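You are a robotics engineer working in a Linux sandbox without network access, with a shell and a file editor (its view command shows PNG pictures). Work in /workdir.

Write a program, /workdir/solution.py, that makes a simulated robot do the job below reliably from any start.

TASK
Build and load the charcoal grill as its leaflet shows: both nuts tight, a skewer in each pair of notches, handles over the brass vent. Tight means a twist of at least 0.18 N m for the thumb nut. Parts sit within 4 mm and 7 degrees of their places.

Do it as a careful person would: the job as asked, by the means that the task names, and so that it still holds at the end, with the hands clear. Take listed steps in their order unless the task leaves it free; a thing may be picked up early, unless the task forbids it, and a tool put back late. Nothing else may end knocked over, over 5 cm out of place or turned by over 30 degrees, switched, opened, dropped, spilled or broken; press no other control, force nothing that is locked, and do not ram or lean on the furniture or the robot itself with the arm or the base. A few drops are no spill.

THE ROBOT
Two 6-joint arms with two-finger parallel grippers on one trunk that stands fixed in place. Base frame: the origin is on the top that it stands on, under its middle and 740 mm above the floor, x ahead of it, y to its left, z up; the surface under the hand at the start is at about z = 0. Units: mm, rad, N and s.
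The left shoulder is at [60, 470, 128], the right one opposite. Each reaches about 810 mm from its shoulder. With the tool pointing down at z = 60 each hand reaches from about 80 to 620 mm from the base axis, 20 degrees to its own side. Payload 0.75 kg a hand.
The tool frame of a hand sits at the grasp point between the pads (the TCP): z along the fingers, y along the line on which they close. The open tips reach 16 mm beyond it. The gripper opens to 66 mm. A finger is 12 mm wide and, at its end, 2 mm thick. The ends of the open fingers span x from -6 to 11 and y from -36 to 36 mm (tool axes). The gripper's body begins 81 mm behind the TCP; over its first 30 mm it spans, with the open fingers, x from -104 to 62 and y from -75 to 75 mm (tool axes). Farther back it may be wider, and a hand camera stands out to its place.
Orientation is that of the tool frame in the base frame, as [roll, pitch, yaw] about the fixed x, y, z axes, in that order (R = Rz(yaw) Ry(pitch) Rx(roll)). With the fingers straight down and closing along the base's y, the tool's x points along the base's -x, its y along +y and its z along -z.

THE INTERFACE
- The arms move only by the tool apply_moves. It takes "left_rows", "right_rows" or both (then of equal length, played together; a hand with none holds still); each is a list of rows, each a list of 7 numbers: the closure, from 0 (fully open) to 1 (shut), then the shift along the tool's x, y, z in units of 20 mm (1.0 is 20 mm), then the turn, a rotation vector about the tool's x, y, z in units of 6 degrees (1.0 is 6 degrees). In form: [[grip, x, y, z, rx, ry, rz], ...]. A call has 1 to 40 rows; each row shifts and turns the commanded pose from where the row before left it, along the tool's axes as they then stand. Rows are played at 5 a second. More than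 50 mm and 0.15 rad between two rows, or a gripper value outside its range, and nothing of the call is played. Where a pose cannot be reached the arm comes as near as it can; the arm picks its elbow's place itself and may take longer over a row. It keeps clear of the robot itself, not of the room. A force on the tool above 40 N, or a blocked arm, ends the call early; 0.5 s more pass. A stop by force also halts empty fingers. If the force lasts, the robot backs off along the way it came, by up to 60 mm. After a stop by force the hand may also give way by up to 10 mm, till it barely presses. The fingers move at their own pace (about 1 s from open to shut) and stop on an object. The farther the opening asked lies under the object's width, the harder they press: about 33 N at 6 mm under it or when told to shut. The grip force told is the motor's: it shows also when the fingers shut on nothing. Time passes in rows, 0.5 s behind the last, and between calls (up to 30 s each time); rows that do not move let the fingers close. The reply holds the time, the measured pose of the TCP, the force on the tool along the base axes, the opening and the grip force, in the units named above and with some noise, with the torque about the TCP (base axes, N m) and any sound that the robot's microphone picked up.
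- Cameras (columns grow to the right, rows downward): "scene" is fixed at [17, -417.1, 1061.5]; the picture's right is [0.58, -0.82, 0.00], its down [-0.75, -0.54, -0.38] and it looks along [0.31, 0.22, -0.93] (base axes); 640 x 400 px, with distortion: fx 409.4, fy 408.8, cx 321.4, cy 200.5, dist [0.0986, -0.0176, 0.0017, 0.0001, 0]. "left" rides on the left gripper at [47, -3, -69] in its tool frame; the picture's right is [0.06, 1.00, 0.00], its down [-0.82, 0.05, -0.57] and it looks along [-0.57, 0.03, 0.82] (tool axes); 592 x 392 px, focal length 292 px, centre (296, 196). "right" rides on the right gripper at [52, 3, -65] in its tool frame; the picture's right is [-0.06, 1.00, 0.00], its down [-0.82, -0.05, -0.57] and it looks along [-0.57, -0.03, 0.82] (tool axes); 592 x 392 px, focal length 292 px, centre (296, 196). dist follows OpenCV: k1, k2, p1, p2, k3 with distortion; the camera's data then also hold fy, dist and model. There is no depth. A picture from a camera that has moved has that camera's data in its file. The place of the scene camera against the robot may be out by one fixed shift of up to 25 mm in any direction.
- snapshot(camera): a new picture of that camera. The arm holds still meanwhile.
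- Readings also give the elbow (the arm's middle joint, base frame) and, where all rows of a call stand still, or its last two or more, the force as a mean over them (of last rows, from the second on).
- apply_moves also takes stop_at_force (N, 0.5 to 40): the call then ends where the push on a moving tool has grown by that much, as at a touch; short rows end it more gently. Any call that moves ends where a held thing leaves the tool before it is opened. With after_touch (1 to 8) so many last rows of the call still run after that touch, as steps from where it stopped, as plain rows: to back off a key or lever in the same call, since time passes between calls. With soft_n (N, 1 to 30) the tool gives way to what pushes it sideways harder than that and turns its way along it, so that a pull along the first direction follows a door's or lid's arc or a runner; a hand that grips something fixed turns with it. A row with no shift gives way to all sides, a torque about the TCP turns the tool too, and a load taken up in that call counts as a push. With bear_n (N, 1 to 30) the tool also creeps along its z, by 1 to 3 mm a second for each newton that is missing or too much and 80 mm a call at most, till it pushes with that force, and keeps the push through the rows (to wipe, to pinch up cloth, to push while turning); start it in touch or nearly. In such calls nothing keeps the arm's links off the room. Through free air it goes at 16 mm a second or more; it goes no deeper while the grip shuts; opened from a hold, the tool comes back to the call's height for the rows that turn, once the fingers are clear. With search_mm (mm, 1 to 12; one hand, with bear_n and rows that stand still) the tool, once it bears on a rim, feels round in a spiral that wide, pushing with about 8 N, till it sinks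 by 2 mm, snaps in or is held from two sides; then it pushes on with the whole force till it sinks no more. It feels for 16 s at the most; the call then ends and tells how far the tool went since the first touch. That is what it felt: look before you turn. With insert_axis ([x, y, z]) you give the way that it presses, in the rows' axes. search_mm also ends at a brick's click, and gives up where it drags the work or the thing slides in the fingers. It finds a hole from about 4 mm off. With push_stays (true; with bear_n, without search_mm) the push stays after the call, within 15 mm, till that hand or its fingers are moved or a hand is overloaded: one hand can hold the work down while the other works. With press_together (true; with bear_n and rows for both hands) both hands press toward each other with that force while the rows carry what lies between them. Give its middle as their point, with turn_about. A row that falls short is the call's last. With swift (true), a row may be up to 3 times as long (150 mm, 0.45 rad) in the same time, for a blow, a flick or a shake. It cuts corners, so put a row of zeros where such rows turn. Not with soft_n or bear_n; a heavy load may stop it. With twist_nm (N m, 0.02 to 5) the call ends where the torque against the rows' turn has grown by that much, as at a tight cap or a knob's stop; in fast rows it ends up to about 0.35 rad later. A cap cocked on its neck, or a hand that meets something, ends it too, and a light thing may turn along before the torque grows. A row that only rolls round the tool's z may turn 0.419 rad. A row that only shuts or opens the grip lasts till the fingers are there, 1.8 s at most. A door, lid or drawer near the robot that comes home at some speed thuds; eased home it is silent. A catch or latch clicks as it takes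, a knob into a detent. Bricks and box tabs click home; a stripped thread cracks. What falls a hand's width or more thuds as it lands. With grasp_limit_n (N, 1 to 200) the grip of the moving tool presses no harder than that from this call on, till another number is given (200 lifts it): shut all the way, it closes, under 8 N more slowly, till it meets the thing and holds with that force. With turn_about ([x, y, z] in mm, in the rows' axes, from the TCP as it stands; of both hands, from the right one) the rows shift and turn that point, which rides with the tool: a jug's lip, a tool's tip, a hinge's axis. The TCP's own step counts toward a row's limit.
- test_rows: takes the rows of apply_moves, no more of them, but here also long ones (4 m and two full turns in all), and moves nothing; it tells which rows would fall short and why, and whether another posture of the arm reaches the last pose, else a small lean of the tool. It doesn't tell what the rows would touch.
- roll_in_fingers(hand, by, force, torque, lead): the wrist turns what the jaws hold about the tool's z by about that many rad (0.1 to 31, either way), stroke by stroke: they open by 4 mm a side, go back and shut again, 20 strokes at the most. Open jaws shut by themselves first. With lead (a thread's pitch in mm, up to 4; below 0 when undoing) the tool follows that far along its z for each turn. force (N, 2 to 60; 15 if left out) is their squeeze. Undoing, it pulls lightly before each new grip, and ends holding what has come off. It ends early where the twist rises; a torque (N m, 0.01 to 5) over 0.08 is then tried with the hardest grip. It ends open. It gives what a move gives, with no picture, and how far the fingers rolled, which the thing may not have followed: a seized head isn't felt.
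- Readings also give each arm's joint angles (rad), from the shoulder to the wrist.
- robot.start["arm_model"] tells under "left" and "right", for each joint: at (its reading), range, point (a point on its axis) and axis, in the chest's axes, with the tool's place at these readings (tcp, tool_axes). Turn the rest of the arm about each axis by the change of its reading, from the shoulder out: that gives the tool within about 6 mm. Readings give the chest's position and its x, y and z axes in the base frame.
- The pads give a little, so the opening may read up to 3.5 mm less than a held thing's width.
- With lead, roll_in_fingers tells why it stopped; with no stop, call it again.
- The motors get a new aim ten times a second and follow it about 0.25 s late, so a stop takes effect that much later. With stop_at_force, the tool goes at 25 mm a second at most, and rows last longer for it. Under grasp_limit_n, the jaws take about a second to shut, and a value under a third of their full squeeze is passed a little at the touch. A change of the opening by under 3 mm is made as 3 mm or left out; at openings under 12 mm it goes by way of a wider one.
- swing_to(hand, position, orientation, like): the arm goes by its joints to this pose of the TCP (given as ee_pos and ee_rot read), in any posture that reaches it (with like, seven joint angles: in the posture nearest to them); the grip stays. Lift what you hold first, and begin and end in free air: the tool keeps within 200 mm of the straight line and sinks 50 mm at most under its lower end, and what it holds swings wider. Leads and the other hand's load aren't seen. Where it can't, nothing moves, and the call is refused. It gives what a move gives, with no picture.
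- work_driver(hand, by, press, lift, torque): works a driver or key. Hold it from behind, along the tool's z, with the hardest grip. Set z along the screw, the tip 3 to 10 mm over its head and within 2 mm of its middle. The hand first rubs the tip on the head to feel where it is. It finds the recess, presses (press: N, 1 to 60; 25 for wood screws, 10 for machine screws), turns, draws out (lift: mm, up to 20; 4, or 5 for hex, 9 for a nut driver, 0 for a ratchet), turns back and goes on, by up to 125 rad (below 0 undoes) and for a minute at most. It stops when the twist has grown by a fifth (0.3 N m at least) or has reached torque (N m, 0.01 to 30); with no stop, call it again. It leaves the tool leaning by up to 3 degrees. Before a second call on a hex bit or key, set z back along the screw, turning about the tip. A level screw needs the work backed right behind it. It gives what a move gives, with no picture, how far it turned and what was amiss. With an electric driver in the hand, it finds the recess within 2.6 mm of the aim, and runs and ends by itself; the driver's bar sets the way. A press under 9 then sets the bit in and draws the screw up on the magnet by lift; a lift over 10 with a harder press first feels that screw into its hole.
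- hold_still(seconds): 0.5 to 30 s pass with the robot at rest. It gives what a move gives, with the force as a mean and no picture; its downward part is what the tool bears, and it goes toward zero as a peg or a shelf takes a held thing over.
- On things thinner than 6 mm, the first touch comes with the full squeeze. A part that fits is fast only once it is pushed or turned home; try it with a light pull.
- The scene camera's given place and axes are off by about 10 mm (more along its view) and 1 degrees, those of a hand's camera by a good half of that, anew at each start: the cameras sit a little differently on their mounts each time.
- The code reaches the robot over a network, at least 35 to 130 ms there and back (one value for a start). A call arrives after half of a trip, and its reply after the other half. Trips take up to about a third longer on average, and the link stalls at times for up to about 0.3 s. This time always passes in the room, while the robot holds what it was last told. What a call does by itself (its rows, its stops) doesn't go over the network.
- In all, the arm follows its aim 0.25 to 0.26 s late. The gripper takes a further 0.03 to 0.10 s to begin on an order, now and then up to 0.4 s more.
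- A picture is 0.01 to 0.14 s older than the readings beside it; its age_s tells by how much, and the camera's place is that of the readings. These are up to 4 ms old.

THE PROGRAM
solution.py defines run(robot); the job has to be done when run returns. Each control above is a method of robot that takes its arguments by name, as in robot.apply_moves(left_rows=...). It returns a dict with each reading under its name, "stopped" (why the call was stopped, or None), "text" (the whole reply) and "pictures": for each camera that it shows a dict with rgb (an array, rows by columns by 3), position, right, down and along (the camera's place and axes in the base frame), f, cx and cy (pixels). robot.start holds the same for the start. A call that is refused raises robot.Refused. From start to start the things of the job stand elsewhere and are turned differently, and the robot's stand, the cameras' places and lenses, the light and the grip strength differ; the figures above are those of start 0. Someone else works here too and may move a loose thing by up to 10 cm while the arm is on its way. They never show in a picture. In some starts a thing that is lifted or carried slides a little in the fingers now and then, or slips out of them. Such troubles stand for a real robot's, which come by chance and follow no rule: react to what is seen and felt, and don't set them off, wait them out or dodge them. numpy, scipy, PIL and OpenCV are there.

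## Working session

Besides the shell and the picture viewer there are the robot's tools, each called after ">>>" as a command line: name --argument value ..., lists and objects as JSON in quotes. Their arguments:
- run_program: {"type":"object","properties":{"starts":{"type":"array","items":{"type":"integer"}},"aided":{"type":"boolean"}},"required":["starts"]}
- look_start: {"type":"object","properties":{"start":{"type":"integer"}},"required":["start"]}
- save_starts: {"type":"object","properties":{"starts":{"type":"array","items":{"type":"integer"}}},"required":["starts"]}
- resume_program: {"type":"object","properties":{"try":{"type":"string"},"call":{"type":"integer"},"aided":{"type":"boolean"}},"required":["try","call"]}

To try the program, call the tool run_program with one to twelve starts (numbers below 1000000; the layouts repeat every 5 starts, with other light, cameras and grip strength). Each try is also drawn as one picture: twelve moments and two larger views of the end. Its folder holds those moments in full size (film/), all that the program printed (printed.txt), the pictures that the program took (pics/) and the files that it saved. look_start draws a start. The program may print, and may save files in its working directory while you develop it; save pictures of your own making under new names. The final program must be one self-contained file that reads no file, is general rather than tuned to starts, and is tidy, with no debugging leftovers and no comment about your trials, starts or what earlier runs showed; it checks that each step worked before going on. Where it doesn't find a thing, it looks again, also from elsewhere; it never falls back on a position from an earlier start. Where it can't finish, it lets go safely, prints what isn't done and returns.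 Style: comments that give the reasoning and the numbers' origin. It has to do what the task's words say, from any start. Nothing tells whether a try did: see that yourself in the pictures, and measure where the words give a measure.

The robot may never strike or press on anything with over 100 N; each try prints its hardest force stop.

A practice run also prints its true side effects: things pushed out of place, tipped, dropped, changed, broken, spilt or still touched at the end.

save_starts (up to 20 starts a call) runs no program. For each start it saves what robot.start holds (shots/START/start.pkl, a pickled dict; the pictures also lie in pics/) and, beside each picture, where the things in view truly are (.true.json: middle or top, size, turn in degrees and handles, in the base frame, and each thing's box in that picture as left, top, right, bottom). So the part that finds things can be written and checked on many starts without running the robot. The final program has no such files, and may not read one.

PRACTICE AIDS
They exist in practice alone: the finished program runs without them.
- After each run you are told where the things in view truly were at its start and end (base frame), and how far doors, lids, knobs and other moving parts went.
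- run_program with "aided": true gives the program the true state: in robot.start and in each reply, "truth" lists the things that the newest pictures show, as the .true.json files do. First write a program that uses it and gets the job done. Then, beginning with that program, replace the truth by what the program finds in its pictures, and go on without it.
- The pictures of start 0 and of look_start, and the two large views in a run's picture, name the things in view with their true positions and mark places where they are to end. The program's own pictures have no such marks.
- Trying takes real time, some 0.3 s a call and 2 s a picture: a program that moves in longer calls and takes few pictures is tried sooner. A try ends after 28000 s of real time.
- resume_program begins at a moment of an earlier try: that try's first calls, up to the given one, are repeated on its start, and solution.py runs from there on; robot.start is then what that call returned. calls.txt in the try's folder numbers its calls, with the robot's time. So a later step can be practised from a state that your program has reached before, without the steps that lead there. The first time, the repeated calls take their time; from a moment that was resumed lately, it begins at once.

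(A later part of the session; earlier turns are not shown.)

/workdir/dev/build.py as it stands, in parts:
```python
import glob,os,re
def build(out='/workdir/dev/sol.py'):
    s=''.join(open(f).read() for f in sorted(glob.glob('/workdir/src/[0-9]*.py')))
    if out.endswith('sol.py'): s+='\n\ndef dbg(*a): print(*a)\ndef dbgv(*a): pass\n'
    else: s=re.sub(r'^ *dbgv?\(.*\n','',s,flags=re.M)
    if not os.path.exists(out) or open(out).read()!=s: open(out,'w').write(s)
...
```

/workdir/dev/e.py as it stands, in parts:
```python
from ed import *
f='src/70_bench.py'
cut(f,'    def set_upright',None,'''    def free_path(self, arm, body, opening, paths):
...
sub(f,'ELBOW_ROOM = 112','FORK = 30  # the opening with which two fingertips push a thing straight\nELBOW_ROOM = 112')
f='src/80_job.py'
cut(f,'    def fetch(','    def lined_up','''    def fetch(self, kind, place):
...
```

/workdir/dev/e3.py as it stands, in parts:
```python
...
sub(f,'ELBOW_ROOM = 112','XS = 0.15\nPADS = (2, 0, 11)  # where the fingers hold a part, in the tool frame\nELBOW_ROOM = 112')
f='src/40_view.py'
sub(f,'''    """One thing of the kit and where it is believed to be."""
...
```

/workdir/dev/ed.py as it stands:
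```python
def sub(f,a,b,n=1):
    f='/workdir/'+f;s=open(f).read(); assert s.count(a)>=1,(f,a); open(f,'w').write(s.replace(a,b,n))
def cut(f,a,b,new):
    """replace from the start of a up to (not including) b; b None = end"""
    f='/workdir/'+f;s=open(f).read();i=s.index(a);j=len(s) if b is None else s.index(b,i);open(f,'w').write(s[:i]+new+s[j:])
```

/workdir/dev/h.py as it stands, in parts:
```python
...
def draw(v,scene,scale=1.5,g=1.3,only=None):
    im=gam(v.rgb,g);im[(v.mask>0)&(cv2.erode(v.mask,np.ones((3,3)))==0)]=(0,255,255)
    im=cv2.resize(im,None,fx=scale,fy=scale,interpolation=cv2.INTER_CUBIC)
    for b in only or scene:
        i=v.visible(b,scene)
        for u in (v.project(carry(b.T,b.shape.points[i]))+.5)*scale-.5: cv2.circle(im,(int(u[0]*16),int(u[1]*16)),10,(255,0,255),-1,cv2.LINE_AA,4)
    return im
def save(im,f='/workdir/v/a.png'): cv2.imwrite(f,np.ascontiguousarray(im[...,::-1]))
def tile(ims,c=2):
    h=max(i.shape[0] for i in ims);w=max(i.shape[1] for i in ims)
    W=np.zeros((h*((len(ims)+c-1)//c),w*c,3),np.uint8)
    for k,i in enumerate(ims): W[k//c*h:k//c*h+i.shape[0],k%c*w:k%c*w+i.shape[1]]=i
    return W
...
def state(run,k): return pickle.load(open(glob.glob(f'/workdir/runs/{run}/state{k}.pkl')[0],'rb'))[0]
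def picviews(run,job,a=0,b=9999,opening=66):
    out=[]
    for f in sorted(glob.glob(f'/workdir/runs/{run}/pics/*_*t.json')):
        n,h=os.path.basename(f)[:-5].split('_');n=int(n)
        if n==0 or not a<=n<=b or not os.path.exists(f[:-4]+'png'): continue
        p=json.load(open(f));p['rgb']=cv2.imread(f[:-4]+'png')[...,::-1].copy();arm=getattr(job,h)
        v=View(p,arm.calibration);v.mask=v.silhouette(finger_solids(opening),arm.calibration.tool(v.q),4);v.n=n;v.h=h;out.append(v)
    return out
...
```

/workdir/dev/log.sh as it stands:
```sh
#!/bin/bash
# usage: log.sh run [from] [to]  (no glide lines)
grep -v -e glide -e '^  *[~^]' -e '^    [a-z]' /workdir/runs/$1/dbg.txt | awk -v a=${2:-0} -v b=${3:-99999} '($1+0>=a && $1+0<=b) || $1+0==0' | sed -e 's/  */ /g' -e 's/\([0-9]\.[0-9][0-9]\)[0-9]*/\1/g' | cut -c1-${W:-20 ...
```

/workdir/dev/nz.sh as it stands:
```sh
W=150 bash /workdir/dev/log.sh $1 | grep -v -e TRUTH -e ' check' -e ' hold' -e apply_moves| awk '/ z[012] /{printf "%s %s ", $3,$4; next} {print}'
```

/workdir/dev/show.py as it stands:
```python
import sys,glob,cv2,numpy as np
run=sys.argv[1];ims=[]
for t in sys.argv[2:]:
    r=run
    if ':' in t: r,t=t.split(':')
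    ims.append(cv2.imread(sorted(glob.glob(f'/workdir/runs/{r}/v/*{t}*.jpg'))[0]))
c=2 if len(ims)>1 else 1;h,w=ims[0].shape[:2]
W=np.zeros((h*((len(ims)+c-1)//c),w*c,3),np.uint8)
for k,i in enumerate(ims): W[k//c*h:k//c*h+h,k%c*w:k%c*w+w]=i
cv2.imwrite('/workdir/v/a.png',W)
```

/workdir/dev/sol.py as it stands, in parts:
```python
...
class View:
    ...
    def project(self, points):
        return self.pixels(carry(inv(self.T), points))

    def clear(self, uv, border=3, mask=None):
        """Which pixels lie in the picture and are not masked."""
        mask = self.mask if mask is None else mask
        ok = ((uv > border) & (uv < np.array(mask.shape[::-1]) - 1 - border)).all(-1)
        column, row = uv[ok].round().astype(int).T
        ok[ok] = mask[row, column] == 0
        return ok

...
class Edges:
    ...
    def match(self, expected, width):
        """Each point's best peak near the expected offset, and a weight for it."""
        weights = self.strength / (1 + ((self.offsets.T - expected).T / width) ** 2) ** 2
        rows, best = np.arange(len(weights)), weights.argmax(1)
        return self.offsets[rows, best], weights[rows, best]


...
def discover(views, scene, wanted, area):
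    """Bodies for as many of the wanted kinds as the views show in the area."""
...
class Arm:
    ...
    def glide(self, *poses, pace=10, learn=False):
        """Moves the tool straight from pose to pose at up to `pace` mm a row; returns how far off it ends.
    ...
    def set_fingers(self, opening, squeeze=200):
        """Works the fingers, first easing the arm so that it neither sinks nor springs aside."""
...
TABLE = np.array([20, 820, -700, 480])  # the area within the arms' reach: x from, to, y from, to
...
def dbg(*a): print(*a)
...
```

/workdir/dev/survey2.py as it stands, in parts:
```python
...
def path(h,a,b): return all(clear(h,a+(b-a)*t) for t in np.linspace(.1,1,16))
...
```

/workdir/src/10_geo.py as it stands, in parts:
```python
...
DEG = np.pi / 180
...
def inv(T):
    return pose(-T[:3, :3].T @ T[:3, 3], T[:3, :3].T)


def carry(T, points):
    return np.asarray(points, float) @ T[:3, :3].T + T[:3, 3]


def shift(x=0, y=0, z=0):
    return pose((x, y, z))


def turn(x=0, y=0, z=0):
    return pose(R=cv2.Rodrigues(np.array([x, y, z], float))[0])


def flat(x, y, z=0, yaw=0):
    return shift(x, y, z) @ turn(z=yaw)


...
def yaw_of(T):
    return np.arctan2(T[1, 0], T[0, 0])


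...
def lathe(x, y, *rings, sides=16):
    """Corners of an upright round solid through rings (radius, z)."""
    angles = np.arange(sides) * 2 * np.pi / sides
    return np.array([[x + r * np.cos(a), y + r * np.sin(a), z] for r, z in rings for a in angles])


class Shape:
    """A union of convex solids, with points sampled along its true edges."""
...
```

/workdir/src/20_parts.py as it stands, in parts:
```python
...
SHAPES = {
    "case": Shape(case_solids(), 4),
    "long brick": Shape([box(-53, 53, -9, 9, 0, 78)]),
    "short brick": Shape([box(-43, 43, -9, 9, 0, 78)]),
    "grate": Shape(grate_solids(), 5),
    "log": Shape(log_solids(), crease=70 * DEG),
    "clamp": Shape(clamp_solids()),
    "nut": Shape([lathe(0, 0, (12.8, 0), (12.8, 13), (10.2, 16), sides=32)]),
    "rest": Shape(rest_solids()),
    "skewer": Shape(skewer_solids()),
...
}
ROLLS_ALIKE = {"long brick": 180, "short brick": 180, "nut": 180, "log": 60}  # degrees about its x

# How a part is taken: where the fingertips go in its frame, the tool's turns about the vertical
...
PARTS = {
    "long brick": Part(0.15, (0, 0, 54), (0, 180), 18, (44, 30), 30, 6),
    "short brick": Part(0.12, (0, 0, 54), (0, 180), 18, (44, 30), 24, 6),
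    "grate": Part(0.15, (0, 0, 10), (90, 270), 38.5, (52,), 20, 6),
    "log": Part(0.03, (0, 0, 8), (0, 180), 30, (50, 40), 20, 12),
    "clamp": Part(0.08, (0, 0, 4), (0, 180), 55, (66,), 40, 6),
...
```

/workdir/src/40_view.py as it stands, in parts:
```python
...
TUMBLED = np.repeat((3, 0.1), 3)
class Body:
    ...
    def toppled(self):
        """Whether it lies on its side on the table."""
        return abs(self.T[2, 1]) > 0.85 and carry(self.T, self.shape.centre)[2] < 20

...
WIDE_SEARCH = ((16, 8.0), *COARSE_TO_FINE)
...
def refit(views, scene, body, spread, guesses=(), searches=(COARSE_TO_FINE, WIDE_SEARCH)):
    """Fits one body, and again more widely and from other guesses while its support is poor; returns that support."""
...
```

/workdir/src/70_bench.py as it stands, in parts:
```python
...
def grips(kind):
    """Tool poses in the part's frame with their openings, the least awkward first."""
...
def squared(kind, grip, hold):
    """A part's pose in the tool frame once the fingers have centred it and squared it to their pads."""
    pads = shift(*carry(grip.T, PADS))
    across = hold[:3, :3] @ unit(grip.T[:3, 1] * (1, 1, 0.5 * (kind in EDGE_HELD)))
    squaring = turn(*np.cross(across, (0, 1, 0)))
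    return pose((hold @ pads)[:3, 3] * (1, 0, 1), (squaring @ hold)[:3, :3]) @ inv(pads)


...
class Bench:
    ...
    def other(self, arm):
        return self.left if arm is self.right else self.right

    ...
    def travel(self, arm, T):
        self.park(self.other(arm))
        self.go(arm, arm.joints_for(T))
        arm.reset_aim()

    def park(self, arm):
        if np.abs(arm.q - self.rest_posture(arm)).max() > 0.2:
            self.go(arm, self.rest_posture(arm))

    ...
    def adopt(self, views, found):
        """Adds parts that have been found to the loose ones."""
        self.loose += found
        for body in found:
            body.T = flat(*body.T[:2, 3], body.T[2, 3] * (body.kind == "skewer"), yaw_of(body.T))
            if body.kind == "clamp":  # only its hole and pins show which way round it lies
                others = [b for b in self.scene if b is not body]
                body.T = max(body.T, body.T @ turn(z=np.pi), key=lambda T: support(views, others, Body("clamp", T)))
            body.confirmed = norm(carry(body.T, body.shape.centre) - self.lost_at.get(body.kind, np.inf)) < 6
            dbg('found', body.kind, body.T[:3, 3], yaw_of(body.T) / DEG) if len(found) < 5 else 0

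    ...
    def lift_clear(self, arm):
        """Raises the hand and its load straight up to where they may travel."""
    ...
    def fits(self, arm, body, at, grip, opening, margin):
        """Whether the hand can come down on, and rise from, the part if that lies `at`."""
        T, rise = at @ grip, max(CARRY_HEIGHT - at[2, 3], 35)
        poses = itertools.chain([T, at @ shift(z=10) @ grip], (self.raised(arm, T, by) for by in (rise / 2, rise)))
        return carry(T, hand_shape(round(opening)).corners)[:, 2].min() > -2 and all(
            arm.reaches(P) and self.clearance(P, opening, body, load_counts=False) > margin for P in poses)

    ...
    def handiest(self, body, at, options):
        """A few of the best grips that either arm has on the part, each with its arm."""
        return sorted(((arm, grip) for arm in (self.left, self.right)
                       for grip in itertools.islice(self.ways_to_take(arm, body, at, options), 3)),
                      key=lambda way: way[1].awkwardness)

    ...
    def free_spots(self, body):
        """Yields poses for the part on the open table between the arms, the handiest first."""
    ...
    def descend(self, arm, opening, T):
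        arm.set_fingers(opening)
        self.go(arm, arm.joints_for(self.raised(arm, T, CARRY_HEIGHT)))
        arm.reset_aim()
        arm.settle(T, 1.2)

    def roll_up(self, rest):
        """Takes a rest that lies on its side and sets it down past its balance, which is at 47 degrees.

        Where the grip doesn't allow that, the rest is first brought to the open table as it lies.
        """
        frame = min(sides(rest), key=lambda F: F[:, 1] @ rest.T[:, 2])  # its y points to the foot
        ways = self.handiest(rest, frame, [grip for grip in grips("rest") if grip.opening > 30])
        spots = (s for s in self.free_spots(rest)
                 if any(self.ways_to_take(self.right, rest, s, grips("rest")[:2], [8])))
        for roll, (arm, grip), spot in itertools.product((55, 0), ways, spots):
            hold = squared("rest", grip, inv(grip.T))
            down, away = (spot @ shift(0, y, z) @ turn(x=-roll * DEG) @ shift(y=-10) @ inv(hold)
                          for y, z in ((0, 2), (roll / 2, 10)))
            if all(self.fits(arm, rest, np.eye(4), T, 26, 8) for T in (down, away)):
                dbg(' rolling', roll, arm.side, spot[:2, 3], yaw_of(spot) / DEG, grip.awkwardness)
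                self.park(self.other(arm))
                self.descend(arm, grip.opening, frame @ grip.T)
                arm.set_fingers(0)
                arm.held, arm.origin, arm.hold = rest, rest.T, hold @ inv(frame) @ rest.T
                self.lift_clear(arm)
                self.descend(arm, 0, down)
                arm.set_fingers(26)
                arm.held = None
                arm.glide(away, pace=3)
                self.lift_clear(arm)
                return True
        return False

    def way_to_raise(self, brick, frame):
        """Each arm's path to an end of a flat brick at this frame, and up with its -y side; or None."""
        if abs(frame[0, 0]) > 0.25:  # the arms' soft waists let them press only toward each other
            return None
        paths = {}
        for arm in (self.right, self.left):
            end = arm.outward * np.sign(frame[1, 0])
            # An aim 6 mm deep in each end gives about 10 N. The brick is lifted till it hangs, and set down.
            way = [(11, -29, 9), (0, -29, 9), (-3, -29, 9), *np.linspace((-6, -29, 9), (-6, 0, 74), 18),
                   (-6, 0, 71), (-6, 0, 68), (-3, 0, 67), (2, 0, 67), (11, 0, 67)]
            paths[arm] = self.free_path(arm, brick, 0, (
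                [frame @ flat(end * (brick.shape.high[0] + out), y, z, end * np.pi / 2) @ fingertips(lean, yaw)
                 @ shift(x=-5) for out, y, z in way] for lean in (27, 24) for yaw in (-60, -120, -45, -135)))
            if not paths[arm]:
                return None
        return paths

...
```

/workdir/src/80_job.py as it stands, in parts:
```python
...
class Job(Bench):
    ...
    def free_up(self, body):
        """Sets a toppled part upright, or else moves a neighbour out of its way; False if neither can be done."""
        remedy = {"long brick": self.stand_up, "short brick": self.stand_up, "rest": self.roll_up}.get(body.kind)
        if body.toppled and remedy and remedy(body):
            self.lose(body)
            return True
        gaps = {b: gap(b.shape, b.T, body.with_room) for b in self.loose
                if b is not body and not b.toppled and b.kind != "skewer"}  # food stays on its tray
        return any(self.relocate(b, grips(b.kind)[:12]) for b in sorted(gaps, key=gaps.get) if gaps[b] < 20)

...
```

```bash
cd /workdir && bash dev/nz.sh 073_start69
```

```text
709 == STEP 12 nut t 0 real 0 cpu 1
709 grip right 46 [15. 0.] [0. 0. 3.]
717 gripped nut 25.0
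718 TROUBLE a nut slipped out of the fingers
732 searching ['nut'] [ 378.2 -332.5 96.8]
732 nut [(0.56, 0.23)]
740 searching ['nut'] [ 378.2 -332.5 96.8]
740 nut [(0.55, 0.2)]
740 fallen nut 0.65 []
773 searching ['nut'] [ 378.2 -332.5 96.8]
773 nut [(0.48, 0.22)]
773 fallen nut 0.65 []
784 searching ['nut'] [ 378.2 -332.5 96.8]
784 nut [(0.57, 0.23)]
793 searching ['nut'] [ 378.2 -332.5 96.8]
793 nut [(0.56, 0.26)]
793 fallen nut 0.65 []
826 searching ['nut'] [ 378.2 -332.5 96.8]
826 nut [(0.54, 0.24), (0.56, 0.13)]
826 fallen nut 0.65 []
826 grip right 46 [15. 0.] [0. 0. 3.]
836 gripped nut 25.0
837 TROUBLE a nut slipped out of the fingers
852 searching ['nut', 'nut'] [ 398.3 -263.5 75.2]
852 nut [(0.54, 0.53), (0.33, 0.15)]
852 nut [(0.56, 0.53), (0.29, 0.15)]
860 searching ['nut', 'nut'] [ 398.3 -263.5 75.2]
860 nut [(0.6, 0.56), (0.37, 0.21)]
860 nut [(0.6, 0.56), (0.44, 0.21)]
860 fallen nut 0.87 [(array([ 380.5, -272.6, 8.6]), array([ -0.2, 2.5, 100. ]))]
860 fallen nut 0.65 []
891 searching ['nut'] [ 398.3 -263.5 75.2]
891 nut [(0.39, 0.26)]
891 fallen nut 0.65 []
902 searching ['nut'] [ 398.3 -263.5 75.2]
902 nut [(0.38, 0.2)]
910 searching ['nut'] [ 398.3 -263.5 75.2]
910 nut [(0.36, 0.21)]
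910 fallen nut 0.65 []
942 searching ['nut'] [ 398.3 -263.5 75.2]
942 nut [(0.39, 0.22), (0.63, 0.13), (0.35, 0.12)]
942 found nut [260.4 406.1 0. ] 12.92
942 grip right 46 [15. 0.] [0. 0. 3.]
951 gripped nut 25.0
953 TROUBLE the nut does not lie right in the fingers
955 spot [160. 0.] 150
965 grip right 46 [15. 0.] [0. 0. 3.]
981 searching ['nut'] [160.4 2.1 8. ]
981 nut [(0.52, 0.29)]
989 searching ['nut'] [160.4 2.1 8. ]
989 nut [(0.56, 0.33)]
989 fallen nut 0.65 []
1021 searching ['nut'] [160.4 2.1 8. ]
1021 nut [(0.63, 0.35), (0.41, 0.29)]
1021 found nut [160.7 2. 0. ] 68.16
1021 TROUBLE a nut was not where it had been
1026 grip right 46 [15. 0.] [0. 0. 3.]
1042 searching ['nut'] [160.8 2.4 8. ]
1042 nut [(0.63, 0.42)]
1042 found nut [160.6 1.8 0. ] 67.56
1042 TROUBLE a nut was not where it had been
1047 grip right 46 [15. 0.] [0. 0. 3.]
1062 searching ['nut'] [160.7 2.3 8. ]
1062 nut [(0.67, 0.45)]
1062 found nut [160.7 2. 0. ] -170.05
1062 TROUBLE a nut was not where it had been
1067 grip right 46 [15. 0.] [0. 0. 3.]
1084 searching ['nut'] [160.4 1.4 8. ]
1084 nut [(0.63, 0.35)]
1084 found nut [160.6 2. 0. ] 94.05
1084 TROUBLE a nut was not where it had been
1089 grip right 46 [15. 0.] [0. 0. 3.]
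1105 searching ['nut'] [160.9 2.5 8. ]
1105 nut [(0.6, 0.41)]
1105 found nut [160.6 2.2 0. ] 149.59
1105 TROUBLE a nut was not where it had been
1106 GAVE UP 12
1112 == END t 2427.9 real 916
```

```bash
cd /workdir && ls runs/073_start69/v | grep jpg | grep -v search | tr '\n' ' '; python dev/show.py 073_start69 0949_check 0953_hold 0973_check 0860_search3 2>&1 | tail -1; sed -n 1,260p src/50_find.py
```

```text
0713_check.jpg 0715_check.jpg 0831_check.jpg 0833_check.jpg 0947_check.jpg 0949_check.jpg 0953_hold.jpg 0959_hold.jpg 0969_check.jpg 0972_check.jpg 1031_check.jpg 1033_check.jpg 1051_check.jpg 1053_check.jpg 1072_check.jpg 1075_check.jpg 1093_check.jpg 1096_check.jpg IndexError: list index out of range


# ---------------------------------------------------------------- finding things

def tints(rgb):
    """Sorts colours by their red and blue against green, which light and shade hardly change."""
    level = np.log(rgb + 4.0)
    red, blue = level[..., 0] - level[..., 1], level[..., 2] - level[..., 1]
    green = (red < -0.11) & (blue < -0.04) & (red + blue < -0.24)
    warm = (red > 0) & (red - blue > 0.2)
    return {"green": green, "grey": ~green & (red - blue < 0.3), "clay": warm | (rgb.min(-1) > 170),
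            "brass": (blue < -0.45) & (red > 0) & (red < 0.45), "red": (red > 0.4) & (blue > -0.25)}


TINT = {"long brick": "clay", "short brick": "clay", "nut": "brass", "skewer": "red"}  # all else is grey


class Survey:
    """Pictures laid onto level planes: an edge agrees in all of them only at its own height."""

    CELL, BINS, LEVEL = 1.5, 12, 3.0  # mm per cell, directions of an edge, mm between planes

    def __init__(self, views, known, area):
        self.views, self.origin = views, np.array(area[::2], float)
        self.size = tuple(int(n) for n in (area[1::2] - self.origin) / self.CELL)
        self.open = [1 - np.max([v.mask] + [v.silhouette(b.shape.solids, b.T, 2) for b in known], axis=0)
                     for v in views]
        self.edge_maps, self.tint_maps = {}, {}

    def laid(self, z):
        """Yields each view's window on the plane, its colours there and where they count."""
        cells = np.array([[self.CELL, 0, self.origin[0]], [0, self.CELL, self.origin[1]], [0, 0, z], [0, 0, 1]])
        for view, unmasked in zip(self.views, self.open):
            # Rays flatter than 35 degrees are too coarse to be of use.
            foot, radius = (view.T[:2, 3] - self.origin) / self.CELL, 1.4 * (view.T[2, 3] - z) / self.CELL
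            lens = np.array([[view.f, 0, view.centre[0]], [0, view.f, view.centre[1]], [0, 0, 1]])
            H, flags = lens @ inv(view.T)[:3] @ cells, cv2.WARP_INVERSE_MAP
            valid = cv2.warpPerspective(unmasked, H, self.size, flags=flags)
            valid &= cv2.circle(np.zeros_like(valid), (int(foot[0]), int(foot[1])), max(0, int(radius)), 1, -1)
            valid = cv2.erode(valid, np.ones((5, 5), np.uint8))
            x, y, w, h = cv2.boundingRect(valid)
            if min(w, h) > 8:
                window, H = np.s_[y:y + h, x:x + w], H @ [[1, 0, x], [0, 1, y], [0, 0, 1]]
                yield window, cv2.warpPerspective(view.image, H, (w, h), flags=flags | cv2.INTER_LINEAR), valid[window]

    def edges(self, z):
        """For each direction, the share of the views that show such an edge at height z."""
        if z not in self.edge_maps:
            total = np.zeros((self.BINS + 1, *self.size[::-1]), np.float32)
            for window, colours, valid in self.laid(z):
                root = np.sqrt(colours + 6)
                dx, dy = cv2.Sobel(root, -1, 1, 0), cv2.Sobel(root, -1, 0, 1)
                cos, sin = (cv2.transform(m, np.ones((1, 3))) for m in (dx * dx - dy * dy, 2 * dx * dy))
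                power = cv2.magnitude(cos, sin) + 1e-6
                strength = np.clip(np.sqrt(power) / 4 - 0.25, 0, 1) * valid
                for k, angle in enumerate(np.arange(self.BINS) * 2 * np.pi / self.BINS):
                    aligned = cv2.addWeighted(cos, -np.cos(angle), sin, -np.sin(angle), 0) / power
                    total[k][window] += np.clip(5 * aligned - 3.6, 0, 1) * strength
                total[-1][window] += valid
            self.edge_maps[z] = (255 * total[:-1] / (total[-1] + 0.7)).astype(np.uint8)
        return self.edge_maps[z]

    def tint(self, name, z):
        """The share of the views that show this tint at height z."""
        if (name, z) not in self.tint_maps:
            total = np.zeros((2, *self.size[::-1]), np.float32)
            for window, colours, valid in self.laid(z):
                total[0][window] += tints(colours)[name] * valid
                total[1][window] += valid
            self.tint_maps[name, z] = (255 * total[0] / (total[1] + 0.1)).astype(np.uint8)
        return self.tint_maps[name, z]

    def gather(self, maps, points):
        """For each cell, the mean of the maps at these offsets from it."""
        total, (w, h) = np.zeros(self.size[::-1], np.uint16), self.size
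        for values, (x, y) in zip(maps, (points[:, :2] / self.CELL).round().astype(int)):
            if abs(x) < w and abs(y) < h:
                total[max(0, -y):h - max(0, y), max(0, -x):w - max(0, x)] += \
                    values[max(0, y):h + min(0, y), max(0, x):w + min(0, x)]
        return total.astype(np.float32) / (255 * len(points))

    def candidates(self, kind, shape, lie, count):
        """The likeliest poses of a thing that lies in this way, with their scores."""
        up = lie[2, :3]
        points, along = carry(lie, shape.points), shape.along @ lie[:3, :3].T
        left, right = shape.left @ up > 0.01, shape.right @ up > 0.01
        outline = ((left != right) & (np.abs(along[:, 2]) < 0.1)
                   & ~shape.hides(1e4 * up, shape.points, -0.05))
        levels = (points[:, 2] / self.LEVEL).round() * self.LEVEL
        outline &= (levels[:, None] == levels[outline]).mean(1) > 0.12
        outline = np.nonzero(outline)[0]
        outline = outline[np.linspace(0, len(outline) - 1, 60).astype(int)]
        ring = np.array([(x, y, 0) for x in (-1, -0.5, 0, 0.5, 1) for y in (-1, 0, 1) if 1 in (abs(x), abs(y))])
        ring *= points.max(0) + 8

        best, yaws = np.zeros((2, *self.size[::-1]), np.float32)
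        for yaw in np.arange(0, np.pi * (2 if kind == "skewer" else 1), 2.5 / shape.radius):
            bins = ((np.arctan2(along[:, 1], along[:, 0]) + yaw) / np.pi * self.BINS).round().astype(int)
            score = self.gather([self.edges(levels[i])[bins[i] % self.BINS] for i in outline],
                                carry(turn(z=yaw), points[outline]))
            if kind != "skewer":  # those lie on a tray; all else has the green table round it
                score *= 0.5 + 0.5 * self.gather([self.tint("green", 0)] * len(ring), carry(turn(z=yaw), ring))
            yaws[score > best] = yaw
            best = np.maximum(best, score)
        best *= 0.3 + 0.7 / 255 * cv2.blur(self.tint(TINT.get(kind, "grey"), levels[outline].max()), (7, 7))
        found = []
        for _ in range(count):
            _, score, _, (x, y) = cv2.minMaxLoc(best)
            found.append((score, flat(*self.origin + self.CELL * np.array([x, y]), 0, yaws[y, x]) @ lie))
            cv2.circle(best, (x, y), 12, 0, -1)
        return found

    def tumbled(self, kind, scene, random):
        """The likeliest poses of a thing that may lie anyhow, on the table or on something.

        Random poses are scored by the edges and the tint in the space that nothing known takes up.
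        The best, if unlike each other, are varied over and over while the edges are made sharper.
        """
        shape, levels = SHAPES[kind], np.arange(0, 138, self.LEVEL)
        edges = (np.array([self.edges(z) for z in levels]).transpose(3, 2, 0, 1) / np.float32(255)) ** 2
        tint = np.array([self.tint(TINT.get(kind, "grey"), z) for z in levels]).T / 255
        origin, cell, last = np.r_[self.origin, 0], np.r_[self.CELL, self.CELL, self.LEVEL], np.subtract(tint.shape, 1)
        cells = np.indices(tint.shape).reshape(3, -1).T
        for body in scene:
            points = carry(inv(body.T), origin + cell * cells)
            near = body.shape.near(points, 2)
            taken = tuple(cells[near[body.shape.distance(points[near]) < 2]].T)
            edges[taken] = tint[taken] = 0
        pick = random.choice(np.nonzero(~shape.smooth)[0], 120)
        spokes = shape.points[pick] - shape.centre

        def at(points):
            return tuple(np.clip((points - origin) / cell + 0.5, 0, last).astype(int).T)

        def scores(middles, R):
            offsets, along = spokes @ R.transpose(0, 2, 1), (shape.along[pick] @ R.transpose(0, 2, 1)).T
            bins = (np.arctan2(along[1], along[0]) / np.pi * self.BINS).round().astype(int) % self.BINS
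            upper = np.maximum(shape.left[pick] @ R[:, 2].T, shape.right[pick] @ R[:, 2].T) > 0.4
            return ((blurred[at(middles[:, None] + offsets) + (bins,)] * upper).sum(0) / (upper.sum(0) + 5)
                    * tint[at(middles[:, None] + 0.7 * offsets[:, :20])].mean(0) ** 2)

        # Lying level, on a face and on the table are each given about even odds.
        angles = random.uniform((-np.pi, -1.1, -np.pi), (np.pi, 1.1, np.pi), (60000, 3))
        angles[::2, 0], angles[:30000, 1] = (angles[::2, 0] * 2 / np.pi).round() * np.pi / 2, 0
        R = Rotation.from_euler("xyz", angles).as_matrix()
        middles = origin + cell * last * random.normal((0.5, 0.5, 0), (0.12, 0.12, 0.6), (len(R), 3)).clip(0, 1)
        middles[:, 2] -= (R[:, 2] @ spokes.T).min(1)
        half = shape.high - shape.centre
        stride = np.r_[2, 1, 1, 1 / np.sqrt(half @ half - half ** 2)]
        for blur in (5, 3, 2, 1):
            blurred = ndimage.uniform_filter(ndimage.maximum_filter(edges, (blur, blur, 1, 1)), (blur, blur, 1, 1))
            for _ in range(4):
                score = np.concatenate([scores(middles[k:k + 5000], R[k:k + 5000]) for k in range(0, len(R), 5000)])
                traits = np.c_[middles, np.abs(R.reshape(-1, 9)) * shape.radius / 2]
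                best, left = [], np.argsort(-score)[:6000]
                while len(left) and len(best) < 30 * blur:
                    best.append(left[0])
                    left = left[norm(traits[left] - traits[left[0]], axis=1) > 14]
                middles, R = middles[best * 50], R[best * 50]
                steps = random.normal(0, blur * stride, (len(R), 6)) * np.linspace(0, 2, 50).repeat(len(best))[:, None]
                middles = middles + np.einsum("nij,nj->ni", R, steps[:, :3])
                R = R @ Rotation.from_rotvec(steps[:, 3:]).as_matrix()
        return [pose(middles[k], R[k]) @ shift(*-shape.centre) for k in range(len(best))]

    def leaflet(self):
        """The leaflet's pose, from the notch that it cuts out of the table's green."""
        green, y = self.tint("green", 0), np.linspace(-204, 204, 24)
        inside = np.array([(4, v) for v in y] + [(x, s * 204) for x in (10, 20, 30, 40) for s in (-1, 1)])
        outside = np.array([(-4, v) for v in y] + [(x, s * 218) for x in (0, 5, 10, 15) for s in (-1, 1)])
        options = []
        for yaw in np.arange(-20, 20, 0.8) * DEG:
            R = turn(z=yaw)[:2, :2]
            contrast = self.gather([green] * 32, outside @ R.T) - self.gather([green] * 32, inside @ R.T)
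            _, score, _, cell = cv2.minMaxLoc(contrast)
            options.append((score, *self.origin + self.CELL * np.array(cell), 0, yaw))
        score, *place = max(options)
        return [Body("leaflet", flat(*place))] if score > 0.4 else []

    def walls(self):
        """A wall may stand wherever the table is seen to end, ahead and on the right."""
        green = cv2.morphologyEx((self.tint("green", 0) > 128).astype(np.uint8), cv2.MORPH_OPEN, np.ones((7, 7)))
        rim = cv2.convexHull(cv2.findNonZero(green))[:, 0] * self.CELL + self.origin
        middle, walls = (rim.min(0) + rim.max(0)) / 2, []
        for side in (0, -90):
            reach, yaw = min((((rim - middle) @ turn(z=yaw)[:2, 0]).max(), yaw)
                             for yaw in (side + np.arange(-8, 8, 0.25)) * DEG)
            walls.append(Body("wall", flat(*middle, 0, yaw) @ shift(x=reach)))
        return walls

    def room(self):
        return self.leaflet() + self.walls()


def colours(views, scene, body, points):
    """The colours that the views show at these points of the body, where nothing hides them."""
    found, points = [], carry(body.T, points)
    for view in views:
        uv = view.project(points)
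        shown = view.clear(uv) & (carry(inv(view.T), points)[:, 2] > 25)
        for other in {body, *scene}:
            shown &= ~other.shape.hides(carry(inv(other.T), view.T[:3, 3]), carry(inv(other.T), points), -0.05)
        found.extend(view.image[tuple(uv[shown].round().astype(int).T[::-1])])
    return np.array(found).reshape(-1, 3)


def gap(shape, T, body):
    """A lower bound on the distance between a shape at pose T and a body, up to 30 mm."""
    least, M = 30.0, inv(body.T) @ T
    centre = carry(M, shape.centre)
    if norm(centre - centre.clip(body.shape.low, body.shape.high)) < shape.radius + least:
        for points, other in ((carry(M, shape.points), body.shape), (carry(inv(M), body.shape.points), shape)):
            near = points[other.near(points, 30)]
            if len(near):
                least = min(least, other.distance(near).min())
    return least


def has_room(body, scene):
    return all(gap(body.shape, body.T, other) > -3 for other in scene)


# Tall and telling things come first, so that they are masked while the others are sought.
SEARCH_ORDER = ("case", "long brick", "short brick", "nut", "skewer", "clamp", "rest", "grate", "log")


def discover(views, scene, wanted, area):
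    """Bodies for as many of the wanted kinds as the views show in the area."""
    known, missing = list(scene), list(wanted)
    # What is missed at first often shows in a second round, with all else masked.
    for kind in SEARCH_ORDER * (2 if len(wanted) > 1 else 1):
        if kind not in missing:
            continue
        options, lie = [], shift(z=TRAY * (kind == "skewer"))
        for score, T in Survey(views, known, area).candidates(kind, SHAPES[kind], lie, missing.count(kind) + 4):
            body = Body(kind, T)
            if score > 0.12 and has_room(body, known):
                share = refit(views, known, body, ROUGHLY, [], [COARSE_TO_FINE])
                if 0.4 < share < 0.7:
                    share = refit(views, known, body, ROUGHLY, [T @ turn(z=np.pi), *beside(T, 6)], [COARSE_TO_FINE])
                options.append((share, score, body))
        dbg(kind, [(round(float(a), 2), round(b, 2)) for a, b, c in options])
        for share, score, body in sorted(options, key=lambda o: -o[0] ** 3 * o[1]):
            if kind in missing and share > 0.6 and has_room(body, known):
                known.append(body)
                missing.remove(kind)
    return known[len(scene):]


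def discover_fallen(views, scene, unmasked, kind, near, random):
    """A body, in a list, for a part that has fallen near this point, maybe onto the unmasked things."""
    area = np.repeat(near[:2], 2) + (70 + SHAPES[kind].radius) * np.array([-1, 1, -1, 1])
    best, found, middle = 0.65, [], shift(*SHAPES[kind].centre)
    for T in Survey(views, [b for b in scene if b not in unmasked], area).tumbled(kind, scene, random):
        body = Body(kind, T, middle)
        share = refit(views, scene, body, TUMBLED, map(body.moved, np.pi * np.eye(6)[3:]), [COARSE_TO_FINE])
        if share > best and has_room(body, scene) and carry(body.T, body.shape.corners)[:, 2].min() > -4:
            alike = [body.moved((0, 0, 0, roll * DEG, 0, 0)) for roll in range(0, 360, ROLLS_ALIKE.get(kind, 360))]
            best, found = share, [Body(kind, max(alike, key=lambda P: P[2, 2]))]
    dbg('fallen', kind, best, [(carry(b.T, b.shape.centre), b.T[2, :3] * 100) for b in found])
    return found
```

```bash
cd /workdir && python dev/show.py 073_start69 0949_check 0953_hold 0972_check 0860_search3 2>&1 | tail -1
```

```text
(no output)
```

View /workdir/v/a.png

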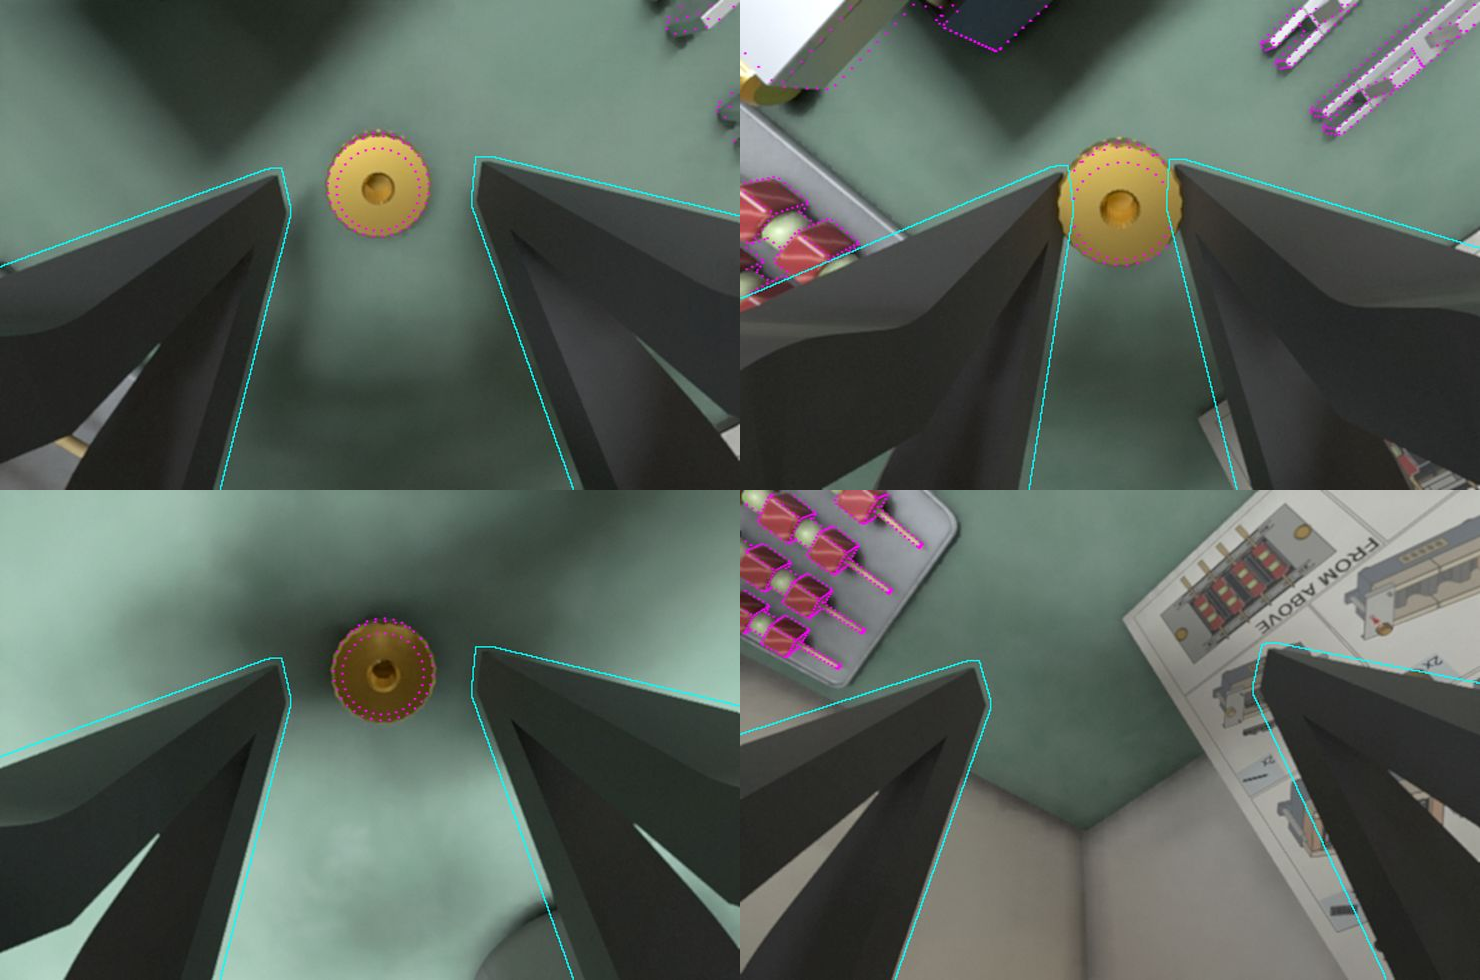

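```bash
cd /workdir && python - <<'E'
import glob,re,collections
N=collections.Counter();S=collections.Counter()
for f in sorted(glob.glob('runs/0[3-7]*/dbg.txt')):
    g=None;out=[];n=0
    for l in open(f):
        m=re.match(r'(\d+) +grip (\w+) (\d+) (\[.*?\])',l)
        if m: gr=m[4]
        m=re.match(r'(\d+) +gripped ([a-z ]+) ([\d.]+)',l)
        if m: g=int(m[1]);N[m[2]]+=1;n+=1
        m=re.match(r'(\d+) TROUBLE a (.*) slipped out',l)
        if m and g: out.append(f'{m[2]}+{int(m[1])-g}{gr}');S[m[2]]+=1
    if out: print(f.split('/')[1],n,out)
print(N,S)
E
grep -E "^(71[5-9]|83[3-8]) " runs/073_start69/dbg.txt | cut -c1-220; sed -n 715,720p runs/073_start69/calls.txt
```

```text
043_start25 32 ['long brick+1[-0.  0.]', 'log+1[-7.  0.]', 'skewer+1[-0.  0.]']
049_start43 29 ['long brick+1[-0.  0.]', 'grate+1[-0.  0.]']
049_start44 15 ['log+1[15.  0.]']
051_start45 27 ['long brick+1[-0.  0.]', 'log+3[-0.  0.]', 'nut+1[-0.  0.]', 'rest+1[-14.  18.]']
051_start46 27 ['log+1[-0.  0.]']
051_start47 6 ['long brick+1[-0.  0.]']
051_start52 27 ['clamp+3[-0.  0.]']
051_start53 29 ['nut+1[-0.  0.]']
071_start58 30 ['long brick+1[-0.  0.]', 'short brick+1[-7.  0.]', 'clamp+1[-0.  0.]']
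071_start60 29 ['long brick+1[-0.  0.]']
071_start69 32 ['short brick+1[-0.  0.]']
073_start69 3 ['nut+1[15.  0.]', 'nut+1[15.  0.]']
Counter({'long brick': 300, 'clamp': 176, 'skewer': 164, 'short brick': 159, 'log': 129, 'rest': 96, 'nut': 83, 'grate': 42}) Counter({'long brick': 6, 'log': 4, 'nut': 4, 'clamp': 2, 'short brick': 2, 'skewer': 1, 'grate': 1, 'rest': 1})
715  check nut [-0.1  0.3  0.   0.   0.  -0. ] [('nut', 0.0, 0.0), ('nut', 0.97, 72.0), ('skewer', 0.58, 12.0), ('skewer', 0.21, 55.0)]
716    glide [-0.4  0.  -0. ] [-0.1  0.1  0.1] [ 0.6  1.5 -2.9 -3.2  2.3  1.5] [-1.  1.  1.  1. -1. -1.]
717  gripped nut 25.0
718 !! apply_moves ['stopped in row 14 (right hand): the held thing left the tool; the commanded pose is now the measured one']
718 TROUBLE a nut slipped out of the fingers
833  check nut [-0.3  0.2  0.   0.   0.  -0. ] [('nut', 0.95, 72.0)]
834    glide [-1.2 -0.7 -0.3] [ 0.1 -0.   0. ] [ 0.1  2.3 -4.9  0.5  0.8 -0.1] [ 0.  1.  1.  1. -1. -1.]
835    glide [-0.5 -0.3 -0.2] [ 0.2 -0.   0. ] [-0.1 -0.9  1.   1.7 -3.8 -1.6] [-0.  1.  1.  1. -1. -1.]
836  gripped nut 25.0
837 !! apply_moves ['stopped in row 9 (right hand): the held thing left the tool; the commanded pose is now the measured one']
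837 TROUBLE a nut slipped out of the fingers
715 1450.4 s snapshot
716 1452.7 s apply_moves
717 1454.2 s apply_moves
718 1457.9 s apply_moves
719 1458.0 s snapshot
720 1459.6 s hold_still
```

```bash
cd /workdir/dev && cat > /tmp/e1.py <<'E'
import sys; sys.path.insert(0,'/workdir/dev')
from ed import *
sub('src/20_parts.py','''    "nut": Shape([lathe(0, 0, (12.8, 0), (12.8, 13), (10.2, 16), sides=32)]),
''','''    # A thin disc stands for the mouth of the nut's blind hole.
    "nut": Shape([lathe(0, 0, (12.8, 0), (12.8, 13), (10.2, 16), sides=32), lathe(0, 0, (4, -0.15), (4, 1))]),
''')
sub('src/20_parts.py','"nut": 180, "log": 60}  # degrees about its x\n','''"skewer": 180, "log": 60}  # degrees about its x
FALLEN_NUT = [shift(z=16) @ turn(x=np.pi)] + [  # on its head, or on its rim
    flat(0, 0, 12.8, yaw * DEG) @ turn(x=np.pi / 2) @ shift(z=-8) for yaw in range(0, 360, 30)]
''')
sub('src/40_view.py','''        """Whether it lies on its side on the table."""
        return abs(self.T[2, 1]) > 0.85 and''','''        """Whether it lies on the table on its side or on its head."""
        return self.T[2, 2] < 0.5 and''')
sub('src/50_find.py','''                options.append((share, score, body))
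''','''                if kind == "nut" and share < 0.8:
                    share = refit(views, known, body, TUMBLED, [body.T @ P for P in FALLEN_NUT], [WIDE_SEARCH])
                options.append((share, score, body))
''')
sub('src/70_bench.py','''        for body in found:
            body.T = flat(''','''        for body in (b for b in found if not b.toppled):
            body.T = flat(''')
sub('src/70_bench.py','''            hold = squared("rest", grip, inv(grip.T))
            down, away''','''            hold = squared("rest", grip, inv(grip.T))
            down, away''')
cut('src/70_bench.py','''                self.park(self.other(arm))
                self.descend(arm, grip.opening, frame @ grip.T)''','''    def way_to_raise''','''                self.transfer(arm, rest, frame, grip, down)
                arm.glide(away, pace=3)
                self.lift_clear(arm)
                return True
        return False

    def turn_over(self, nut):
        """Takes a nut with the hand pitched one way and sets it down with the hand pitched the other way.

        That brings it from its head onto its rim, or from its rim onto its foot. In a tight
        spot it is first brought to the open table as it lies.
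        """
        top, middle = nut.T[:3, 2], carry(nut.T, nut.shape.centre)
        yaws = [np.arctan2(top[1], top[0])] if top[2] > -0.7 else np.arange(8) * np.pi / 4
        options = {roll: [g for g in grips("nut") if abs(g.T[1, 1]) > 0.99 and (turn(y=-roll) @ g.T)[2, 2] < -0.66]
                   for roll in (80 * DEG, 0)}  # its head's balance is at 68 degrees
        spots = [s for s in itertools.islice(self.free_spots(nut), 240) if self.handiest(nut, s, options[80 * DEG])]
        for roll, yaw in itertools.product(options, yaws):
            frame = flat(*middle[:2], 0, yaw)
            lowest = carry(turn(y=-roll) @ inv(frame) @ nut.T, nut.shape.corners)[:, 2].min()
            for (arm, grip), spot in itertools.product(self.handiest(nut, frame, options[roll]), spots):
                down = spot @ shift(z=1 - lowest) @ turn(y=-roll) @ grip.T
                if self.fits(arm, nut, np.eye(4), down, 38, 8):
                    dbg(' turning', roll, arm.side, spot[:2, 3], yaw_of(spot) / DEG, grip.awkwardness)
                    self.transfer(arm, nut, frame, grip, down)
                    self.lift_clear(arm)
                    return True
        return False

''')
sub('src/70_bench.py','''    def roll_up(self, rest):''','''    def transfer(self, arm, body, frame, grip, down):
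        """Takes a part with a grip in a frame under it, and opens the fingers at the tool pose `down`."""
        self.park(self.other(arm))
        self.descend(arm, grip.opening, frame @ grip.T)
        arm.set_fingers(0)
        arm.held, arm.origin = body, body.T
        arm.hold = squared(body.kind, grip, inv(grip.T)) @ inv(frame) @ body.T
        self.lift_clear(arm)
        self.descend(arm, 0, down)
        arm.set_fingers(PARTS[body.kind].width + 12)
        arm.held = None

    def roll_up(self, rest):''')
sub('src/80_job.py','''        remedy = {"long brick": self.stand_up, "short brick": self.stand_up, "rest": self.roll_up}.get(body.kind)
''','''        remedy = {"long brick": self.stand_up, "short brick": self.stand_up,
                  "rest": self.roll_up, "nut": self.turn_over}.get(body.kind)
''')
E
cat ed.py; python /tmp/e1.py && python build.py && grep -n "def way_to_raise" -B3 ../src/70_bench.py; ls ../runs/073_start69/*.pkl; sed -n 60,156p ../src/10_geo.py
```

```text
def sub(f,a,b,n=1):
    f='/workdir/'+f;s=open(f).read(); assert s.count(a)>=1,(f,a); open(f,'w').write(s.replace(a,b,n))
def cut(f,a,b,new):
    """replace from the start of a up to (not including) b; b None = end"""
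    f='/workdir/'+f;s=open(f).read();i=s.index(a);j=len(s) if b is None else s.index(b,i);open(f,'w').write(s[:i]+new+s[j:])
481-                    return True
482-        return False
483-
484:    def way_to_raise(self, brick, frame):
../runs/073_start69/lag.pkl
../runs/073_start69/state12.pkl
../runs/073_start69/state12_1022.pkl
../runs/073_start69/state12_1043.pkl
../runs/073_start69/state12_1063.pkl
../runs/073_start69/state12_1085.pkl
../runs/073_start69/state12_1106.pkl
../runs/073_start69/state12_719.pkl
../runs/073_start69/state12_838.pkl
../runs/073_start69/state12_954.pkl
../runs/073_start69/state20.pkl
../runs/073_start69/truth.pkl

def between(A, B):
    """The step, in A's axes, that leads from pose A to pose B."""
    T = inv(A) @ B
    return np.r_[T[:3, 3], Rotation.from_matrix(T[:3, :3]).as_rotvec()]


def yaw_of(T):
    return np.arctan2(T[1, 0], T[0, 0])


def unit(v):
    return v / (norm(v, axis=-1, keepdims=True) + 1e-12)


def box(x0, x1, y0, y1, z0, z1):
    return np.array(list(itertools.product((x0, x1), (y0, y1), (z0, z1))), float)


def loft(*layers):
    """Corners of a solid through level rectangles (x0, x1, y0, y1, z)."""
    return np.vstack([box(*layer, layer[4])[::2] for layer in layers])


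def lathe(x, y, *rings, sides=16):
    """Corners of an upright round solid through rings (radius, z)."""
    angles = np.arange(sides) * 2 * np.pi / sides
    return np.array([[x + r * np.cos(a), y + r * np.sin(a), z] for r, z in rings for a in angles])


class Shape:
    """A union of convex solids, with points sampled along its true edges."""

    def __init__(self, solids, spacing=3.0, crease=37 * DEG):
        self.solids = solids
        self.planes, self.spheres, samples = [], [], []
        for k, corners in enumerate(solids):
            hull = ConvexHull(corners)
            faces = hull.equations
            self.planes.append(np.unique(faces.round(5), axis=0))
            self.spheres.append(self.sphere(corners))
            for a, neighbours in enumerate(hull.neighbors):
                for j, b in enumerate(neighbours):
                    if b < a or faces[a, :3] @ faces[b, :3] > 0.9999:
                        continue
                    p, q = corners[np.delete(hull.simplices[a], j)]
                    n = max(1, round(norm(q - p) / spacing))
                    samples += [[*(p + (q - p) * t), *unit(q - p), *faces[a, :3], *faces[b, :3], k]
                                for t in (np.arange(n) + 0.5) / n]
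        samples = np.array(samples)
        points, _, left, right, owner = np.split(samples, [3, 6, 9, 12], axis=1)
        # An edge is false where another solid covers it or continues one of its faces.
        for k, planes in enumerate(self.planes):
            for probe in (points + 0.3 * left - 0.1 * right, points + 0.3 * right - 0.1 * left):
                covered = (probe @ planes[:, :3].T + planes[:, 3] < 0.02).all(1)
                owner[covered & (owner[:, 0] != k)] = -1
        self.points, self.along, self.left, self.right, _ = np.split(
            samples[owner[:, 0] >= 0], [3, 6, 9, 12], axis=1)
        # Facets of a round surface show only where they form its outline.
        self.smooth = (self.left * self.right).sum(1) > np.cos(crease)
        self.corners = np.vstack(solids)
        self.low, self.high = self.corners.min(0), self.corners.max(0)
        self.centre, self.radius = self.sphere(self.corners)

    @staticmethod
    def sphere(corners):
        centre = (corners.min(0) + corners.max(0)) / 2
        return centre, norm(corners - centre, axis=1).max()

    def hides(self, eye, points, margin):
        """Which of the points (own frame) lie behind the shape, grown by margin."""
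        length = norm(points - eye, axis=1)
        rays = (points - eye) / length[:, None]

        def near(centre, radius):
            t = rays @ (centre - eye)
            return (norm(centre - eye) ** 2 - t * t < (radius + margin) ** 2) & (t - radius < length)

        hidden = np.zeros(len(points), bool)
        if near(self.centre, self.radius).any():
            for planes, sphere in zip(self.planes, self.spheres):
                i = np.nonzero(near(*sphere) & ~hidden)[0]
                if len(i):
                    slope = rays[i] @ planes[:, :3].T + 1e-12
                    t = -(planes[:, :3] @ eye + planes[:, 3] - margin) / slope
                    enter = np.where(slope < 0, t, 0).max(1)
                    leave = np.where(slope > 0, t, 1e9).min(1)
                    hidden[i] = (enter < leave - 0.1) & (enter < length[i] - 0.6 - 3 * max(margin, 0))
        return hidden

    def distance(self, points):
        """A lower bound on each point's distance from the shape; below 0 inside."""
        return np.min([(points @ p[:, :3].T + p[:, 3]).max(1) for p in self.planes], axis=0)

    def near(self, points, margin):
        """Indices of the points in the shape's bounding box, grown by margin."""
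        return np.nonzero(((points > self.low - margin) & (points < self.high + margin)).all(1))[0]
```

```bash
cd /workdir/dev && sed -i 's/lathe(0, 0, (4, -0.15), (4, 1))\]),/\n                  lathe(0, 0, (4, -0.15), (4, 1), sides=24)]),/' ../src/20_parts.py && sed -i 's/ *$//' ../src/20_parts.py && cat > nt.py <<'E'
from h import *
run='073_start69';job=state(run,'12_838')
for b in job.things: b.shape=SHAPES[b.kind]
job.loose=[b for b in job.loose if b.kind!='nut']
ims=[]
for a,b in((720,732),(720,740),(741,773),(839,852),(839,860),(861,891),(892,942)):
    V=picviews(run,job,a,b);t=time.time()
    F=discover(V,job.obstacles,['nut','nut'],TABLE)
    print(a,b,len(V),[(carry(f.T,f.shape.centre),f.T[:3,2]) for f in F],round(time.time()-t))
for v in V:
    u=v.project(np.array([[300,-300,10.]]))
    if v.clear(u).all(): ims.append(draw(v,job.things+F,1.2))
save(tile(ims[:6]))
E
ls ../runs/073_start69/pics | head -5; timeout 550 python nt.py
```

```text
1001_left.json
1001_left.png
1003_left.json
1003_left.png
1005_left.jsonTraceback (most recent call last):
  File "/workdir/dev/nt.py", line 1, in <module>
    from h import *
  File "/workdir/dev/h.py", line 4, in <module>
    import sol
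  File "/workdir/dev/sol.py", line 20, in <module>
    from scipy import ndimage
  File "<frozen importlib._bootstrap>", line 1420, in _handle_fromlist
    return _importlib.import_module(f'scipy.{name}')
           ~~~~~~~~~~~~~~~~~~~~~~~~^^^^^^^^^^^^^^^^^
    return _bootstrap._gcd_import(name[level:], package, level)
           ~~~~~~~~~~~~~~~~~~~~~~^^^^^^^^^^^^^^^^^^^^^^^^^^^^^^
    from ._support_alternative_backends import *
    from scipy._lib._array_api import (
        is_cupy, is_jax, scipy_namespace_for, SCIPY_ARRAY_API
    )
    from scipy._lib.array_api_compat import (
    ...<11 lines>...
    )
    from numpy import *  # noqa: F403  # pyright: ignore[reportWildcardImportFromLibrary]
    ^^^^^^^^^^^^^^^^^^^
  File "<frozen importlib._bootstrap>", line 1418, in _handle_fromlist
  File "<frozen importlib._bootstrap>", line 1420, in _handle_fromlist
    import numpy.f2py as f2py
    from . import diagnose, f2py2e
    from . import (
    ...<8 lines>...
    )
    from .crackfortran import markoutercomma
    from pathlib import Path
    from ._local import *
    import ntpath
  File "<frozen importlib._bootstrap>", line 1360, in _find_and_load
  File "<frozen importlib._bootstrap>", line 1331, in _find_and_load_unlocked
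  File "<frozen importlib._bootstrap>", line 935, in _load_unlocked
  File "<frozen importlib._bootstrap>", line 1176, in exec_module
  File "<frozen ntpath>", line 172, in <module>
  File "/workdir/dev/nt.py", line 2, in <module>
    run='073_start69';job=state(run,'12_838')
                          ^^^^^
NameError: name 'state' is not defined
```

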